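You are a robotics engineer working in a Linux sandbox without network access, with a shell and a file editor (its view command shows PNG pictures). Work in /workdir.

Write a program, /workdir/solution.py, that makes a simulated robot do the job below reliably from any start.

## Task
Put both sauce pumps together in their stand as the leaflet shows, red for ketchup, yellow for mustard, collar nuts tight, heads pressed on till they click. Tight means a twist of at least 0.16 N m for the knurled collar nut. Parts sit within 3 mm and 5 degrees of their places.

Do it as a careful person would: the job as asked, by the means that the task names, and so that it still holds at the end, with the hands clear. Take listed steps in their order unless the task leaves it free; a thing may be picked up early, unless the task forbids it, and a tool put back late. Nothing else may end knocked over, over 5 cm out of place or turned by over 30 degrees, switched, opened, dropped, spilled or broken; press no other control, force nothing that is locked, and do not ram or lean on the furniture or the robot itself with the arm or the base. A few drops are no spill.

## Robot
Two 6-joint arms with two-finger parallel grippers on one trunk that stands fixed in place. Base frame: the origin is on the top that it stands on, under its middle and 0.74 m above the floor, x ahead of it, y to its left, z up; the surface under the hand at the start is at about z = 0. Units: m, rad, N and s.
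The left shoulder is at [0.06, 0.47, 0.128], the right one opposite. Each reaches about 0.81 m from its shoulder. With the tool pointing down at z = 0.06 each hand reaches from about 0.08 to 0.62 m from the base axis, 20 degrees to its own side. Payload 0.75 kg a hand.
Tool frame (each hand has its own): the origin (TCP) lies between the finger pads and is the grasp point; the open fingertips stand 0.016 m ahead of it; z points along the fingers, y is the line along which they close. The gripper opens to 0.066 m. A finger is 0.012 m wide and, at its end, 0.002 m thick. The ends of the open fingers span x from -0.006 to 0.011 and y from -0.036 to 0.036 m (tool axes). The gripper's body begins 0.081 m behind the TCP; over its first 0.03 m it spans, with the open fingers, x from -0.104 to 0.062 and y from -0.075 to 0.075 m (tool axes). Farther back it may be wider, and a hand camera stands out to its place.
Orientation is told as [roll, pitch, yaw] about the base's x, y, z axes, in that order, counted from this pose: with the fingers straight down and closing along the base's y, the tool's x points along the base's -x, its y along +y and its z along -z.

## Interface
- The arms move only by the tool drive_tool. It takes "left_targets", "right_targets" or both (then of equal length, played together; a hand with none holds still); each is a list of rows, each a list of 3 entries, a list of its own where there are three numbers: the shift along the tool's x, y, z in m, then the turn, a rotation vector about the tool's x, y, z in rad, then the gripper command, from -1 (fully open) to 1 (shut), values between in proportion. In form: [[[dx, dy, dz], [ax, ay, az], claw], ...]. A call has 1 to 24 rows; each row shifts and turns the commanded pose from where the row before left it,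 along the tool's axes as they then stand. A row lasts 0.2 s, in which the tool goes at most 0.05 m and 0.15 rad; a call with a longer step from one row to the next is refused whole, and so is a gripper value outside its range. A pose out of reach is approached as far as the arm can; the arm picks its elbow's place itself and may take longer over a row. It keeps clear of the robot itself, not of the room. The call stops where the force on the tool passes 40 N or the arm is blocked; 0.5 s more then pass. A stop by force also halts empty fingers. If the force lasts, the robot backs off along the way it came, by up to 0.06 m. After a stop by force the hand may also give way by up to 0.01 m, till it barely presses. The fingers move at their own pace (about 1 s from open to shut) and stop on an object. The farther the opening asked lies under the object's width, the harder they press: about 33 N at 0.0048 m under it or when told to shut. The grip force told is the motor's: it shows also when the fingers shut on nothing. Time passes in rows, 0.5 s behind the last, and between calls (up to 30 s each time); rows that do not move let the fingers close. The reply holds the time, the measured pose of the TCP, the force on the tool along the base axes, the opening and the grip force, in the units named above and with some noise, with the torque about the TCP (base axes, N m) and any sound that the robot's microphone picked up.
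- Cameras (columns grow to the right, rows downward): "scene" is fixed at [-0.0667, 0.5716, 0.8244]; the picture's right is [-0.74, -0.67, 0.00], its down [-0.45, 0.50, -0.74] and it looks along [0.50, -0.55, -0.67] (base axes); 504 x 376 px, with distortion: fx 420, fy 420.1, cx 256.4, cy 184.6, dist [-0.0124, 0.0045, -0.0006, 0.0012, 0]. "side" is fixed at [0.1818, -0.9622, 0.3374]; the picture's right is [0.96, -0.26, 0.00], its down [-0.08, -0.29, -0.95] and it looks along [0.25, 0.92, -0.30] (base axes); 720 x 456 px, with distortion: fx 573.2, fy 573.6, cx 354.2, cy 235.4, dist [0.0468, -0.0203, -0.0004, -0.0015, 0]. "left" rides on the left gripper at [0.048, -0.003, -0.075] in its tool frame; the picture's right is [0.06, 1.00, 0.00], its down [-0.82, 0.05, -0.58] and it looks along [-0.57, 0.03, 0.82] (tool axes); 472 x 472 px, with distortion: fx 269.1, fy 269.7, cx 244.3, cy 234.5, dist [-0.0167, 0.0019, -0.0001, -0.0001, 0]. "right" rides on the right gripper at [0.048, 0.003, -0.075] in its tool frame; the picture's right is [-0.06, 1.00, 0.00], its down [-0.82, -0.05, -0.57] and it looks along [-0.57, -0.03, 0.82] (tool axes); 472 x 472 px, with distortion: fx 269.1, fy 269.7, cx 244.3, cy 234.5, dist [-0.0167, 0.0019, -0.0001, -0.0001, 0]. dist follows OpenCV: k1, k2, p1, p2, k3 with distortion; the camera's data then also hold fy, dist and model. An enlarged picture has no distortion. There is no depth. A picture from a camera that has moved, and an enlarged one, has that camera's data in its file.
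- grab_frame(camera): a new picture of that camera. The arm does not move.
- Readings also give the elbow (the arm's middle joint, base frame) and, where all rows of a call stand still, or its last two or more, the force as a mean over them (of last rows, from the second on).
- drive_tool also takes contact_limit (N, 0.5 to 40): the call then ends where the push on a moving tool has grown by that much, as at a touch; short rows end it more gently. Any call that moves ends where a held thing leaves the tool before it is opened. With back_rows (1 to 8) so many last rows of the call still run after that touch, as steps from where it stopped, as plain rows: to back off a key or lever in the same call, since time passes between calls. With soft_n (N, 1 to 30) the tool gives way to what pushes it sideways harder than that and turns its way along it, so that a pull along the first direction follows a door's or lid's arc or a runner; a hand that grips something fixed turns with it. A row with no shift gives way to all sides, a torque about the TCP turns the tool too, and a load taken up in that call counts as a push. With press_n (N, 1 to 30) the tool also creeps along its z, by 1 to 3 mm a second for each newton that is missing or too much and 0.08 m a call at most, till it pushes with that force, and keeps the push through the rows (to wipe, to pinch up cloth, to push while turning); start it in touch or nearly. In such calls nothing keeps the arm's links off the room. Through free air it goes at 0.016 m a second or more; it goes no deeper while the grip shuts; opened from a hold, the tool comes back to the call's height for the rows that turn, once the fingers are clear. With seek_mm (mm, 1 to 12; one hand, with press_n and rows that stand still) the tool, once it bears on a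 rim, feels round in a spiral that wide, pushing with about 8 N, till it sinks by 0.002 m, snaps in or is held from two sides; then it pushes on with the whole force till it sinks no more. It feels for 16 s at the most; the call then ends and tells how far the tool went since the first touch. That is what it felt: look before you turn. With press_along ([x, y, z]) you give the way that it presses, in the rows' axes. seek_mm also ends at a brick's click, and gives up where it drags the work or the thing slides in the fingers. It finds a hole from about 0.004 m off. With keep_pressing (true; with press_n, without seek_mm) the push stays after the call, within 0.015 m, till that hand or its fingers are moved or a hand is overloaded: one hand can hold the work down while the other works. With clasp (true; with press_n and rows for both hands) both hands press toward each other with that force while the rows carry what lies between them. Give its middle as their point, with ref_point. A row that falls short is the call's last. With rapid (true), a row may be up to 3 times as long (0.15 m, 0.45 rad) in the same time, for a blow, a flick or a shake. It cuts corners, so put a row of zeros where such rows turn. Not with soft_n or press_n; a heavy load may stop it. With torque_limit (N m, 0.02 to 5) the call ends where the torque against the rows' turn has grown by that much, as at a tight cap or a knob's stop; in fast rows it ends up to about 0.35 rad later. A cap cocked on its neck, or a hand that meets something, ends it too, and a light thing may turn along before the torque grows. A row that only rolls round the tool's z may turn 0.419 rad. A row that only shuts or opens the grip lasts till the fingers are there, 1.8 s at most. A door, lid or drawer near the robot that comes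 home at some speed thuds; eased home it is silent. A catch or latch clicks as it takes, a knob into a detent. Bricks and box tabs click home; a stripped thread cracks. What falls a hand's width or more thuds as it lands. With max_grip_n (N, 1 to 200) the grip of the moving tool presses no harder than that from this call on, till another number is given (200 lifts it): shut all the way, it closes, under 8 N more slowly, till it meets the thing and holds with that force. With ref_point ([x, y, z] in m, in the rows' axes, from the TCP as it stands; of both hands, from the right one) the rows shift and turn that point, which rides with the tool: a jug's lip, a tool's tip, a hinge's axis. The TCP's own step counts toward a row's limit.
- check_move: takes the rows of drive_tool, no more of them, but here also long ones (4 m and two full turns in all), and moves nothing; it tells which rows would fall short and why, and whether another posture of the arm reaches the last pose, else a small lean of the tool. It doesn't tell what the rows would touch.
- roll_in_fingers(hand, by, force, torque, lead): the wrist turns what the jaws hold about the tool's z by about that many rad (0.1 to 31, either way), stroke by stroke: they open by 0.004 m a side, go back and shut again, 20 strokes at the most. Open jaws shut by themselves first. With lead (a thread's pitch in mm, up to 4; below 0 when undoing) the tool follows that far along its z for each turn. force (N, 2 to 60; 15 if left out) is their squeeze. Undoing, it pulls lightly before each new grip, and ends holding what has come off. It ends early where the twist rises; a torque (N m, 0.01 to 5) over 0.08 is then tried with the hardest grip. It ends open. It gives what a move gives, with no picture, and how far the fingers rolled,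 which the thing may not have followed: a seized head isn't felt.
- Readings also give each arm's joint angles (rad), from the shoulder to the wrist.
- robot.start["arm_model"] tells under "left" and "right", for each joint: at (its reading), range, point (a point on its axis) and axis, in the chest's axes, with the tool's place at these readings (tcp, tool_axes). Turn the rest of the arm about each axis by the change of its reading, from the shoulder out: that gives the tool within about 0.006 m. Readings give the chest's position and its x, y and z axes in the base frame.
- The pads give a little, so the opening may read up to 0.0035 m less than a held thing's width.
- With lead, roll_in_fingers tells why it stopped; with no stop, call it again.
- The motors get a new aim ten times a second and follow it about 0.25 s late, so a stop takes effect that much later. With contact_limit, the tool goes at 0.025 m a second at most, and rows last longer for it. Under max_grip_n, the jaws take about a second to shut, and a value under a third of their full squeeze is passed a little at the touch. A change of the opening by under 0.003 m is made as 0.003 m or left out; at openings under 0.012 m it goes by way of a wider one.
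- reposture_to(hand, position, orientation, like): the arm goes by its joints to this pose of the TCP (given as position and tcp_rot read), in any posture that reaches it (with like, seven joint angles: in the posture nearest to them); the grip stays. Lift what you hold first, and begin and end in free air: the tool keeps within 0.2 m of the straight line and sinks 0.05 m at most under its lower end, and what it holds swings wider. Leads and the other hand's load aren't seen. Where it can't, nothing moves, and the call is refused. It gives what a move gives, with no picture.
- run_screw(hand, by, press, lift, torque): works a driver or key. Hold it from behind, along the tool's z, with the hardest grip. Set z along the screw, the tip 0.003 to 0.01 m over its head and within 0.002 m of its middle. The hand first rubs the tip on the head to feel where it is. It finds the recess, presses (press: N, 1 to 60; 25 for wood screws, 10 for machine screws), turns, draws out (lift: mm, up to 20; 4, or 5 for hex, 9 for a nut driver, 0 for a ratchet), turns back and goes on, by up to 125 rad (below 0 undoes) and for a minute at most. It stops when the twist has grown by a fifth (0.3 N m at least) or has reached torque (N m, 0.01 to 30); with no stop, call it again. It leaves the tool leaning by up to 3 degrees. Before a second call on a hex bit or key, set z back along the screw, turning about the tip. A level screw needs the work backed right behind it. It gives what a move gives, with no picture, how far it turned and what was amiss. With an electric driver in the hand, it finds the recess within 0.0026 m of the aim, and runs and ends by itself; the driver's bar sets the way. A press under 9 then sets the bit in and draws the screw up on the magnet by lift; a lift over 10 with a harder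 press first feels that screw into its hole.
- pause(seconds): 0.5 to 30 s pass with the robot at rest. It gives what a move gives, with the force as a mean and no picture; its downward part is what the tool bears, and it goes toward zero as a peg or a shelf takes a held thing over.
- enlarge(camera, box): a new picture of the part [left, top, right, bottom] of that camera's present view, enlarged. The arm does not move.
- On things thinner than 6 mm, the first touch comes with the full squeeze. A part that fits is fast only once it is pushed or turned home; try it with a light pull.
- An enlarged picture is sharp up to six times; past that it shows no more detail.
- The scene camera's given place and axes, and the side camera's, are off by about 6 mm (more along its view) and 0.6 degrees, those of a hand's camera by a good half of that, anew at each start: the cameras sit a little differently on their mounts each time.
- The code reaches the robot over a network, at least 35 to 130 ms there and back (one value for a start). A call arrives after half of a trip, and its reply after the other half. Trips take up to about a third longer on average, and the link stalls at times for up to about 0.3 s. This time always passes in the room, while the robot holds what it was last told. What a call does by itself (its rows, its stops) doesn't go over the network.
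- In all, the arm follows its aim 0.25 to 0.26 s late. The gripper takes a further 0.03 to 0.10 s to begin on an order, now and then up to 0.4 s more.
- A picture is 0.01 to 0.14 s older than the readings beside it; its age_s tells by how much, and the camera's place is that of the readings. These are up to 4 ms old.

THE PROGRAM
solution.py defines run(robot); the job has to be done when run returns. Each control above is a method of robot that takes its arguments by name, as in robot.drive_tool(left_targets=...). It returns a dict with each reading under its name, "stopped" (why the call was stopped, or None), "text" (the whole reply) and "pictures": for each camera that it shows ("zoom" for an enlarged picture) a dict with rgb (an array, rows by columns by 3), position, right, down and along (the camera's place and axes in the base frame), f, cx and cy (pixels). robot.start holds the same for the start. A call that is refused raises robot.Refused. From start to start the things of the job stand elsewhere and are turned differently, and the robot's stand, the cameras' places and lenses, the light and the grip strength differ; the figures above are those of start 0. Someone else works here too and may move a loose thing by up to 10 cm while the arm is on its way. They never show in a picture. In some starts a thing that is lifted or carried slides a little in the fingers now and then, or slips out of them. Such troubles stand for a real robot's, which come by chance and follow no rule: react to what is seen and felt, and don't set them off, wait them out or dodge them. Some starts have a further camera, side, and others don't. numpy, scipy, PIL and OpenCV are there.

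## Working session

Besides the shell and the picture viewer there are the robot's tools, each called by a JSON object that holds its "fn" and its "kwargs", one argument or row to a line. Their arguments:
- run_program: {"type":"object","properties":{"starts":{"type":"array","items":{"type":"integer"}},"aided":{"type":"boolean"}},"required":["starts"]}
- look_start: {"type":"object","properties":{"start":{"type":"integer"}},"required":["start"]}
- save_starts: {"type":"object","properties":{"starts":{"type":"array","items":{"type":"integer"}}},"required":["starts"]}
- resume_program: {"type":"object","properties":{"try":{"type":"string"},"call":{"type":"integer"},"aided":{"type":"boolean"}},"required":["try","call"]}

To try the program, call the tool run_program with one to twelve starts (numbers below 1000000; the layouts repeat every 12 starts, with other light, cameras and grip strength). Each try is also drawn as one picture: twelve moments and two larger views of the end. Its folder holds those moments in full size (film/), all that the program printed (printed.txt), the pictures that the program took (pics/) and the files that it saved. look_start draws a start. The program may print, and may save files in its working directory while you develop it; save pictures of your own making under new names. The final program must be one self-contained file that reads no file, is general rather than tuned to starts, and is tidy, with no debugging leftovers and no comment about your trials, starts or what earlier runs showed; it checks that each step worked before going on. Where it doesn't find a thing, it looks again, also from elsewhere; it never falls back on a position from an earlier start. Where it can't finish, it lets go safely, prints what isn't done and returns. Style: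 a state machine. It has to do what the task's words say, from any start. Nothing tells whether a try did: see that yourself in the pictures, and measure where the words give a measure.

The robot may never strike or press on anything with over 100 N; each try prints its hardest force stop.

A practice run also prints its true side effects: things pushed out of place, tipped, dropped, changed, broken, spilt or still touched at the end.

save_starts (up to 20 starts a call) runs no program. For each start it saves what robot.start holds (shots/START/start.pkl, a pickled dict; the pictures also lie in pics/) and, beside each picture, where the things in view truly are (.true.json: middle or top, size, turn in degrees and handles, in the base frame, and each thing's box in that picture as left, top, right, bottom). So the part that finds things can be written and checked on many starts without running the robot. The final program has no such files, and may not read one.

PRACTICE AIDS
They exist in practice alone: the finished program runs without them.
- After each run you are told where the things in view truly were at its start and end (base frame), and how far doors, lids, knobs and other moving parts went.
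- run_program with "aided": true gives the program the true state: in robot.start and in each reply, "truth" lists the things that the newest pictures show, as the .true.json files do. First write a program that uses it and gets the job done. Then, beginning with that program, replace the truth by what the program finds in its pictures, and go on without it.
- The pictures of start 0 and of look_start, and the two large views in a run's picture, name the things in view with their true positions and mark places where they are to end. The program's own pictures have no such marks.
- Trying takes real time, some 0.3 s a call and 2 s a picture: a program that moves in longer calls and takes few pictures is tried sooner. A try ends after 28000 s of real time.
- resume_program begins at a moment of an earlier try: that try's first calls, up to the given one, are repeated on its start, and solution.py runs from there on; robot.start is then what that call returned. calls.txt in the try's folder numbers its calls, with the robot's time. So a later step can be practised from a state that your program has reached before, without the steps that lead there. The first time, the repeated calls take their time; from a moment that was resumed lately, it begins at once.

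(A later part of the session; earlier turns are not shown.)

```bash
cd /workdir && ls && wc -l src/*.py dev/*.py && cat build.sh
```

```text
__pycache__
build.sh
dev
mont.py
pics
runs
shots
solution.py
src
start0
v
    22 src/00_head.py
    88 src/10_geometry.py
    73 src/20_kinematics.py
   266 src/30_shapes.py
   106 src/40_atlas.py
   157 src/50_vision.py
   176 src/60_arm.py
    76 src/70_cell.py
   149 src/75_finder.py
   161 src/80_planner.py
    20 dev/a1.py
    43 dev/a10.py
    11 dev/a11.py
    25 dev/a2.py
     8 dev/a3.py
    11 dev/a4.py
    16 dev/a5.py
    23 dev/a6.py
    25 dev/a7.py
    14 dev/a8.py
     9 dev/a9.py
    65 dev/dbg.py
    21 dev/e1.py
    31 dev/e2.py
    17 dev/e3.py
    24 dev/e4.py
    37 dev/meas1.py
    12 dev/meas2.py
    42 dev/meas3.py
    10 dev/meas4.py
    32 dev/meas5.py
    46 dev/meas6.py
    14 dev/mont.py
    26 dev/off.py
    12 dev/plot.py
    32 dev/t1.py
    24 dev/t2.py
    42 dev/t3.py
   104 dev/t4.py
   104 dev/t5.py
   113 dev/t6.py
    12 dev/t7.py
   157 dev/vis0.py
    37 dev/xlib.py
  2493 total
#!/bin/bash
cd /workdir
python3 - "$@" <<'PY'
import sys,glob
parts=[open(f).read().strip('\n') for f in sorted(glob.glob('src/*.py'))+sys.argv[1:]]
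open('solution.py','w').write('\n\n\n'.join(parts)+'\n')
PY
python3 -m py_compile solution.py
```

```bash
cd /workdir && cat src/00_head.py src/10_geometry.py src/20_kinematics.py src/30_shapes.py src/40_atlas.py
```

```text
"""Twin sauce pump: puts both pumps together in their stand, in the leaflet's order.

The hand cameras find each part by fitting a model of its edges.  A Kalman filter joins these
fits into one map of the parts and learns on the way how far each arm truly lies from its
readings.  A state machine (class Job) picks, carries, sets in and checks one part after another.
Lengths are in m and angles in rad unless a name says otherwise.
"""
import itertools
import math
from typing import NamedTuple

import cv2
import numpy as np
from scipy.spatial.transform import Rotation

MM = 0.001
DEG = math.pi / 180
X, Y, Z = np.eye(3)


class Trouble(Exception):
    """A step did not work; the text tells what was found."""
# ---------------------------------------------------------------- rigid motions (4 x 4 matrices)

def norm(v):
    return float(np.linalg.norm(v))


def unit(v):
    return np.asarray(v, float) / max(norm(v), 1e-12)


def wrap(angle, period=2 * math.pi):
    return (angle + period / 2) % period - period / 2


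def skew(v):
    return np.array([[0, -v[2], v[1]], [v[2], 0, -v[0]], [-v[1], v[0], 0]])


def rot(vector):
    return cv2.Rodrigues(np.asarray(vector, float))[0]


def rotvec(matrix):
    return Rotation.from_matrix(matrix[:3, :3]).as_rotvec()


def pose(point=(0, 0, 0), axes=np.eye(3)):
    out = np.eye(4)
    out[:3, :3], out[:3, 3] = axes, point
    return out


def flat(x=0.0, y=0.0, z=0.0, yaw=0.0):
    return pose((x, y, z), rot(Z * yaw))


def inv(frame):
    return pose(-frame[:3, :3].T @ frame[:3, 3], frame[:3, :3].T)


def apply(frame, points):
    return np.asarray(points) @ frame[:3, :3].T + frame[:3, 3]


def nudge(frame, step):
    """The frame shifted by step[:3] and turned about its own origin by step[3:], in outer axes."""
    return pose(frame[:3, 3] + step[:3], rot(step[3:]) @ frame[:3, :3])


def between(start, end):
    """The step that nudges start onto end."""
    return np.r_[end[:3, 3] - start[:3, 3], rotvec(end[:3, :3] @ start[:3, :3].T)]


def shifted(frame, shift):
    return pose(frame[:3, 3] + shift, frame[:3, :3])


def lever(offset):
    """Turns a step of a frame into the step of a point fixed to it at this offset."""
    out = np.eye(6)
    out[:3, 3:] = -skew(offset)
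    return out


def both(axes):
    return np.kron(np.eye(2), axes[:3, :3])


def spread(*sigmas):
    return np.diag(np.square(sigmas))


def heading(vector):
    return math.atan2(vector[1], vector[0])


def lean(frame):
    """How far the frame's z is from straight up."""
    return math.acos(min(1.0, frame[2, 2]))


DOWN = np.diag([-1.0, 1.0, -1.0])


def tool_axes(azimuth, tilt=0.0):
    """Fingers down, leaning by tilt toward azimuth; the camera looks that way too."""
    return rot(Z * azimuth) @ rot(-Y * tilt) @ DOWN
# ---------------------------------------------------------------- one arm's joints

class Chain:
    """Six joints: waist, shoulder, elbow and a wrist whose three axes meet in one point."""

    def __init__(self, model, chest):
        self.used = [i for i, axis in enumerate(model["axis"]) if any(axis)]
        self.limits = np.array(model["range"])[self.used]
        self.axes = np.array([unit(model["axis"][i]) for i in self.used])
        self.points = np.array(model["point"])[self.used] + chest
        self.tool = pose(np.add(model["tcp"], chest), Rotation.from_matrix(np.transpose(model["tool_axes"])).as_matrix())
        axes, self.points, self.tool = self.links(-np.array(model["at"])[self.used])
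        self.axes = np.round(axes)
        self.signs = self.axes.sum(1)
        self.shoulder, elbow, self.wrist = self.points[[1, 2, 4]]
        self.upper, self.fore = elbow - self.shoulder, self.wrist - elbow
        self.span = norm(self.upper) + norm(self.fore)

    def links(self, joints):
        """Every joint's axis and place, and the tool's pose."""
        frame, axes, points = np.eye(4), [], []
        for axis, point, angle in zip(self.axes, self.points, joints):
            axes.append(frame[:3, :3] @ axis)
            points.append(apply(frame, point))
            turn = rot(axis * angle)
            frame = frame @ pose(point - turn @ point, turn)
        return np.array(axes), np.array(points), frame @ self.tool

    def forward(self, joints):
        return self.links(joints)[2]

    def inverse(self, goal):
        """Joints for a tool pose with the elbow up and the wrist unflipped; None if out of reach."""
        motion = goal @ inv(self.tool)
        to_wrist = apply(motion, self.wrist) - self.shoulder
        a, b, c = norm(self.upper), norm(self.fore), norm(to_wrist)
        if not abs(a - b) + 0.05 < c < a + b - 0.002:
            return None
        waist = heading(to_wrist)
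        rise = math.atan2(to_wrist[2], math.hypot(*to_wrist[:2]))
        upper = rise + math.acos((a * a + c * c - b * b) / (2 * a * c))
        fore = rise - math.acos((b * b + c * c - a * a) / (2 * b * c))
        shoulder = math.atan2(self.upper[2], self.upper[0]) - upper
        elbow = math.atan2(self.fore[2], self.fore[0]) - fore - shoulder
        hand = (rot(Z * waist) @ rot(Y * (shoulder + elbow))).T @ motion[:3, :3]
        along = int(np.argmax(abs(self.axes[3])))
        angles = Rotation.from_matrix(hand).as_euler("XYX" if along == 0 else "ZYZ")
        return np.r_[waist, shoulder, elbow, angles] * self.signs

    def slope(self, joints):
        """The tool's step for each joint's turn."""
        axes, points, tool = self.links(joints)
        return np.r_[np.cross(axes, tool[:3, 3] - points).T, axes.T]

    def loads(self, joints):
        """About the torque (N m) that the arm's weight puts on each joint."""
        axes, points, tool = self.links(joints)
        masses = [(0.8, (points[1] + points[2]) / 2, 2), (0.7, (points[2] + points[4]) / 2, 3),
                  (0.9, apply(tool, (0, 0, -0.11)), 6)]
        loads = np.zeros(6)
        for mass, centre, carriers in masses:
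            arms = centre - points[:carriers]
            loads[:carriers] += 9.81 * mass * (axes[:carriers, 1] * arms[:, 0] - axes[:carriers, 0] * arms[:, 1])
        return loads

    def stretch(self, joints):
        """The wrist's distance from the shoulder, as a share of the most."""
        return norm(self.upper + rot(self.axes[2] * joints[2]) @ self.fore) / self.span

    def allows(self, joints):
        """Whether the joints are clear of their ends and neither elbow nor wrist is nearly straight."""
        inside = (joints > self.limits[:, 0] + 0.08).all() and (joints < self.limits[:, 1] - 0.08).all()
        return inside and self.stretch(joints) < 0.985 and joints[4] > 0.25
# ---------------------------------------------------------------- the parts' shapes (given in mm)

def steps(low, high, pitch):
    return np.linspace(low, high, max(2, int(math.ceil((high - low) / pitch)) + 1))


def grid(*ranges):
    return np.array(list(itertools.product(*ranges)), float)


def circle(count):
    angles = np.arange(count) * 2 * math.pi / count
    return np.c_[np.cos(angles), np.sin(angles), np.zeros(count)]


class Shape:
    """Edges and coloured spots to match in pictures, and solids that hide things and must not be touched."""

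    def __init__(self):
        self.points, self.tangents, self.cloud = np.zeros((3, 0, 3))
        self.tubes, self.balls, self.boxes, self.drums, self.spots = [], [], [], [], []

    def paint(self, colour, points):
        """Marks points of this colour; None stands for the pump's own."""
        self.spots += [(np.multiply(point, MM), colour) for point in points]

    def curve(self, points, tangents):
        self.points = np.r_[self.points, np.asarray(points) * MM]
        self.tangents = np.r_[self.tangents, np.broadcast_to(tangents, np.shape(points))]

    def line(self, start, end, count):
        way = np.subtract(end, start)
        self.curve(start + (np.arange(count)[:, None] + 0.5) / count * way, unit(way))

    def rectangle(self, xs, ys, z, pitch, corner=0.0):
        for y in ys:
            self.line((xs[0] + corner, y, z), (xs[1] - corner, y, z), round((xs[1] - xs[0]) / pitch))
        for x in xs:
            self.line((x, ys[0] + corner, z), (x, ys[1] - corner, z), round((ys[1] - ys[0]) / pitch))

    def square(self, half, z, pitch, corner=0.0):
        self.rectangle((-half, half), (-half, half), z, pitch, corner)

    def ring(self, radius, z, count):
        self.curve(circle(count) * radius + Z * z, np.cross(Z, circle(count)))

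    def tube(self, start, end, radius, count):
        self.tubes.append((np.multiply(start, MM), np.multiply(end, MM), radius * MM, count))

    def box(self, xs, ys, zs):
        self.boxes.append(np.sort([xs, ys, zs]).T * MM)
        xs, ys, zs = (steps(low, high, 8 * MM) for low, high in self.boxes[-1].T)
        self.cloud = np.r_[self.cloud, grid(xs, ys, zs[-1:]), grid(xs[[0, -1]], ys[[0, -1]], zs[:-1])]

    def drum(self, radius, low, high):
        self.drums.append(np.multiply((radius, low, high), MM))
        rings = [circle(8 + int(radius / 1.5)) * radius + Z * z for z in steps(low, high, 10)]
        self.cloud = np.r_[self.cloud, np.concatenate(rings + [[Z * high]]) * MM]

    def bounds(self):
        """Boxes round all the solids."""
        return np.array(self.boxes + [[(-r, -r, low), (r, r, high)] for r, low, high in self.drums])

    def edges(self, eye):
        """Points and tangents of all edges, with the outlines of round parts as seen from eye."""
        points, tangents = [self.points], [self.tangents]
        for start, end, radius, count in self.tubes:
            axis = unit(end - start)
            sight = eye - start - axis * ((eye - start) @ axis)
            near = min(radius / norm(sight), 0.999)
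            side = np.cross(axis, unit(sight)) * math.sqrt(1 - near * near)
            middle = start + (np.arange(count)[:, None] + 0.5) / count * (end - start) + radius * near * unit(sight)
            points += [middle + radius * side, middle - radius * side]
            tangents.append(np.tile(axis, (2 * count, 1)))
        for centre, radius, count in self.balls:
            sight, near = unit(eye - centre), radius / norm(eye - centre)
            across = unit(np.cross(sight, (0.6, 0.8, 0)))
            spokes = circle(count)[:, :2] @ [across, np.cross(sight, across)]
            points.append(centre + radius * (near * sight + math.sqrt(1 - near * near) * spokes))
            tangents.append(np.cross(sight, spokes))
        return np.concatenate(points), np.concatenate(tangents)

    def hides(self, points, eye, skin=0.4 * MM):
        """Which of the points lie behind a solid, seen from eye."""
        ray = eye - points
        ray = np.where(abs(ray) < 1e-9, 1e-9, ray)
        hidden = np.zeros(len(points), bool)
        for low, high in self.boxes:
            a, b = (low + skin - points) / ray, (high - skin - points) / ray
            hidden |= np.maximum(np.minimum(a, b).max(1), 0) < np.minimum(np.maximum(a, b).min(1), 1)
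        for radius, low, high in self.drums:
            square, mixed = (ray[:, :2] ** 2).sum(1), (ray[:, :2] * points[:, :2]).sum(1)
            root = np.sqrt(np.maximum(mixed ** 2 - square * ((points[:, :2] ** 2).sum(1) - (radius - skin) ** 2), 0))
            a, b = (low + skin - points[:, 2]) / ray[:, 2], (high - skin - points[:, 2]) / ray[:, 2]
            enter = np.maximum.reduce([(-mixed - root) / square, np.minimum(a, b), 0 * a])
            leave = np.minimum.reduce([(-mixed + root) / square, np.maximum(a, b), 1 + 0 * a])
            hidden |= enter < leave
        return hidden


BAY_X = {"red": -56.1, "yellow": 56.1}
BAY_Y, BAY_FLOOR = 9.4, 8.5


def stand_shape():
    shape = Shape()
    shape.rectangle((-112, 112), (-65.5, 65.5), BAY_FLOOR, 7)
    shape.box((-112, 112), (-65.5, 65.5), (0, BAY_FLOOR))
    for colour, x in BAY_X.items():
        shape.paint(colour, grid((x - 28, x, x + 28), (-56, -45), [BAY_FLOOR]))
        for half in (38.5, 42.3):
            shape.rectangle((x - half, x + half), (BAY_Y - half, BAY_Y + half), 41, 7)
        shape.rectangle((x - 36.8, x + 36.8), (-61.1, -39.7), BAY_FLOOR, 5)
        front = BAY_Y - 42.3
        shape.line((x - 37.1, front, 12.8), (x + 37.1, front, 12.8), 12)
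        for side in (-1, 1):
            shape.line((x + side * 37.1, front, 12.8), (x + side * 37.1, front, 40.2), 5)
            shape.box((x + side * 38.5, x + side * 42.3), (BAY_Y - 42.3, BAY_Y + 42.3), (0, 41))
            shape.box((x - 42.3, x + 42.3), (BAY_Y + side * 38.5, BAY_Y + side * 42.3), (0, 41))
    return shape


def rack_shape():
    shape = Shape()
    shape.rectangle((-91.7, 50.4), (-24, 24), 19.5, 4)
    shape.line((90.4, -24, 5), (90.4, 24, 5), 12)
    for y in (-24, 24):
        shape.line((50.4, y, 5), (90.4, y, 5), 10)
        shape.line((-91.7, y, 0), (90.4, y, 0), 24)
    shape.box((-91.7, 50.4), (-24, 24), (0, 19.5))
    shape.box((50.4, 90.4), (-24, 24), (0, 5))
    return shape


def jar_shape():
    shape = Shape()
    shape.square(37.5, 79.5, 4, corner=6)
    shape.square(34.5, 79.5, 4, corner=6)
    shape.square(37.5, 0.5, 5, corner=6)
    for x, y in grid((-32.5, 32.5), (-32.5, 32.5)):
        shape.tube((x, y, 4), (x, y, 76), 5, 12)
    for side in (-1, 1):
        shape.box((side * 34.5, side * 37.5), (-34, 34), (0, 80))
        shape.box((-34, 34), (side * 34.5, side * 37.5), (0, 80))
    shape.box((-35.5, 35.5), (-35.5, 35.5), (0, 76))
    return shape


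def lid_shape():
    shape = Shape()
    shape.square(40, 10.6, 3.5)
    shape.ring(17.1, 27, 30)
    shape.ring(15.3, 27, 30)
    shape.tube((0, 0, 13), (0, 0, 25), 18, 4)
    shape.paint("dark", grid((-30, 30), (-30, 30), [10.6]))
    shape.box((-40, 40), (-40, 40), (7, 10.6))
    shape.drum(17.5, 0, 27)
    return shape


def barrel_shape():
    shape = Shape()
    shape.tube((0, 0, 3), (0, 0, 88), 14, 24)
    shape.ring(14, 0.5, 24)
    shape.ring(17.5, 93, 30)
    shape.ring(14, 104, 30)
    shape.ring(11.9, 104, 30)
    shape.ring(10.8, 103, 30)
    shape.drum(14, 0, 103)
    shape.drum(17.5, 90, 93)
    return shape


def ball_shape():
    shape = Shape()
    shape.balls.append((Z * 7 * MM, 7 * MM, 36))
    shape.paint("green", [(0, 0, 13)])
    shape.drum(6, 0, 13)
    return shape


def spring_shape():
    shape = Shape()
    shape.tube((0, 0, 2), (0, 0, 54), 9.75, 20)
    shape.ring(9.75, 55, 30)
    shape.drum(9.75, 0, 56)
    return shape


def piston_shape():
    shape = Shape()
    shape.tube((0, 0, 18), (0, 0, 73), 5.8, 24)
    shape.tube((0, 0, 76), (0, 0, 86), 4.7, 5)
    shape.ring(3.8, 88, 16)
    shape.ring(10.4, 15, 32)
    shape.paint(None, [(0, 0, 87)])
    shape.drum(10.4, 0, 15)
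    shape.drum(5.8, 15, 74.5)
    shape.drum(4.7, 74.5, 87)
    return shape


def nut_shape():
    shape = Shape()
    shape.ring(20, 26, 48)
    shape.ring(6.6, 26, 36)
    shape.tube((0, 0, 3), (0, 0, 20), 23, 4)
    shape.drum(23, 0, 22)
    shape.drum(20, 22, 26)
    return shape


def head_shape():
    shape = Shape()
    shape.ring(15.3, 23.3, 36)
    shape.ring(15.8, 0.5, 36)
    shape.tube((0, 0, 2), (0, 0, 22), 15.8, 6)
    shape.tube((0, -19, 16), (0, -50, 16), 4.5, 18)
    shape.paint(None, [*(circle(4) * 9 + Z * 23.3), *grid([0], (-24, -34, -44, -52), [20])])
    shape.drum(15.6, 0, 23.3)
    shape.box((-4, 4), (-59, -16), (12, 20))
    return shape


def leaflet_shape():
    shape, board = Shape(), pose(axes=rot(X * 60 * DEG))
    shape.rectangle((-212, 212), (7.6, 308), 0, 9)
    for up in (103.5, 190.6, 278):
        shape.line((-203, up, 0), (203, up, 0), 36)
    for x in (-101.4, 0, 101.4):
        shape.line((x, 103.5, 0), (x, 278, 0), 16)
    shape.points, shape.tangents = apply(board, shape.points), apply(board, shape.tangents)
    shape.paint("red", apply(board, [(95, 58, 0), (95, 27, 0), (-60, 30, 0), (-42, 86, 0), (-178, 220, 0)]))
    shape.paint("yellow", apply(board, [(155, 58, 0), (155, 27, 0), (-8, 28, 0), (-6, 82, 0), (-137, 212, 0)]))
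    shape.box((-212, 212), (0, 170), (0, 4))
    shape.cloud = np.r_[shape.cloud[::5], apply(board, grid(steps(-216, 216, 14), steps(0, 312, 14), [4]) * MM)]
    return shape


SHAPES = {"stand": stand_shape(), "rack": rack_shape(), "jar": jar_shape(), "lid": lid_shape(),
          "barrel": barrel_shape(), "ball": ball_shape(), "spring": spring_shape(),
          "piston": piston_shape(), "nut": nut_shape(), "head": head_shape(), "leaflet": leaflet_shape()}

FINGER_TIP = 16 * MM
FINGER_SLABS = [((8, 16), (-5, 9.5), 5.5), ((0, 8), (-8, 11), 9), ((-14, 0), (-13, 14), 15),
                ((-34, -14), (-22, 20), 26), ((-81, -34), (-34, 27), 28)]
HAND_BOXES = [((-31, 31), (-81, 81), (-116, -76)), ((34, 70), (-24, 24), (-104, -66)),
              ((-126, -31), (-31, 31), (-151, -80)), ((-45, 45), (-45, 45), (-235, -110))]


def finger_shape(opening):
    """Both fingers in the tool's frame."""
    shape, half = Shape(), opening / MM / 2
    for side in (-1, 1):
        inner, outer = np.array([-2.18, side * half, 16]), np.array([7.76, side * (half + 1.83), 16])
        shape.line(inner, (7.76, side * half, 16), 10)
        shape.line(inner, inner + np.array([-0.359, side * 0.1, -1]) * 45, 24)
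        shape.line(outer, outer + np.array([0.205, side * 0.42, -1]) * 26, 16)
    return shape


def hand_boxes(opening):
    """Boxes round the fingers, the gripper's body and its cameras, in the tool's frame."""
    half = opening / MM / 2
    fingers = [(xs, (side * half, side * (half + thick)), zs) for zs, xs, thick in FINGER_SLABS for side in (-1, 1)]
    return np.sort(fingers + HAND_BOXES).transpose(0, 2, 1) * MM
# ---------------------------------------------------------------- the map

class Atlas:
    """One Kalman filter over the errors of every pose and of both arms."""

    def __init__(self):
        self.cov, self.members = np.zeros((0, 0)), []

    def enrol(self, member, cov):
        size = len(self.cov)
        self.cov = np.pad(self.cov, (0, len(cov)))
        self.cov[size:, size:] = cov
        self.members.append(member)
        return slice(size, size + len(cov))

    def fade(self, at, keep, fresh):
        """Scales these errors by keep and adds new ones."""
        self.cov[at] *= keep
        self.cov[:, at] *= keep
        self.cov[at, at] += fresh

    def save(self):
        return self.cov.copy(), [dict(vars(member)) for member in self.members]

    def restore(self, saved):
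        self.cov = saved[0].copy()
        for member, state in zip(self.members, saved[1]):
            vars(member).update(state)

    def doubt(self, slope):
        return slope @ self.cov @ slope.T

    def correct(self, slope, information, pull):
        """Takes in a measurement of slope @ errors, given in information form."""
        shared = self.cov @ slope.T
        gain = shared @ np.linalg.inv(np.eye(len(slope)) + information @ slope @ shared)
        self.cov -= gain @ information @ shared.T
        self.cov = (self.cov + self.cov.T) / 2
        step = gain @ pull
        for member in self.members:
            member.absorb(step[member.at])


class Body:
    """A pose that hangs on a parent: another body, an arm, or the table (None)."""

    def __init__(self, atlas, parent, local, cov):
        self.atlas, self.parent, self.local = atlas, parent, local
        self.at = atlas.enrol(self, cov)

    def absorb(self, step):
        self.local = nudge(self.local, step)

    @property
    def pose(self):
        return self.parent.pose @ self.local if self.parent else self.local

    def slope(self):
        """How the pose in the room depends on the atlas's errors."""
        if self.parent:
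            base = self.parent.pose
            slope = lever(base[:3, :3] @ self.local[:3, 3]) @ self.parent.slope()
        else:
            base, slope = np.eye(4), np.zeros((6, len(self.atlas.cov)))
        slope[:, self.at] += both(base)
        return slope

    def seen_from(self, other):
        """The pose in the other's frame, and its slope."""
        here, there = self.pose, other.pose
        return inv(there) @ here, both(there).T @ (self.slope() - lever(here[:3, 3] - there[:3, 3]) @ other.slope())

    def settle(self, parent, local, cov):
        """Starts afresh on a new parent."""
        self.parent, self.local = parent, local
        self.atlas.fade(self.at, 0.0, cov)

    def loosen(self, cov):
        self.atlas.fade(self.at, 1.0, cov)


class Thing(Body):
    """A part, a rack or the stand; its origin is the middle of its foot."""

    def __init__(self, atlas, kind, colour=None, parent=None, local=np.eye(4), cov=np.zeros((6, 6))):
        super().__init__(atlas, parent, local, cov)
        self.kind, self.colour, self.shape = kind, colour, SHAPES[kind]

    def __str__(self):
        return f"the {self.colour} pump's {self.kind}" if self.colour else f"the {self.kind}"

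    def lineage(self):
        """What it rests in, from the lowest up, and itself."""
        return (self.parent.lineage() if isinstance(self.parent, Thing) else []) + [self]

    def family(self):
        """Itself and all that rests in it."""
        return [thing for thing in self.atlas.members if isinstance(thing, Thing) and self in thing.lineage()]


def on_table(shift, turn):
    return spread(shift, shift, 0.2 * MM, 0.1 * DEG, 0.1 * DEG, turn)


def loose(shift, turn):
    return spread(shift, shift, shift, turn, turn, turn)
```

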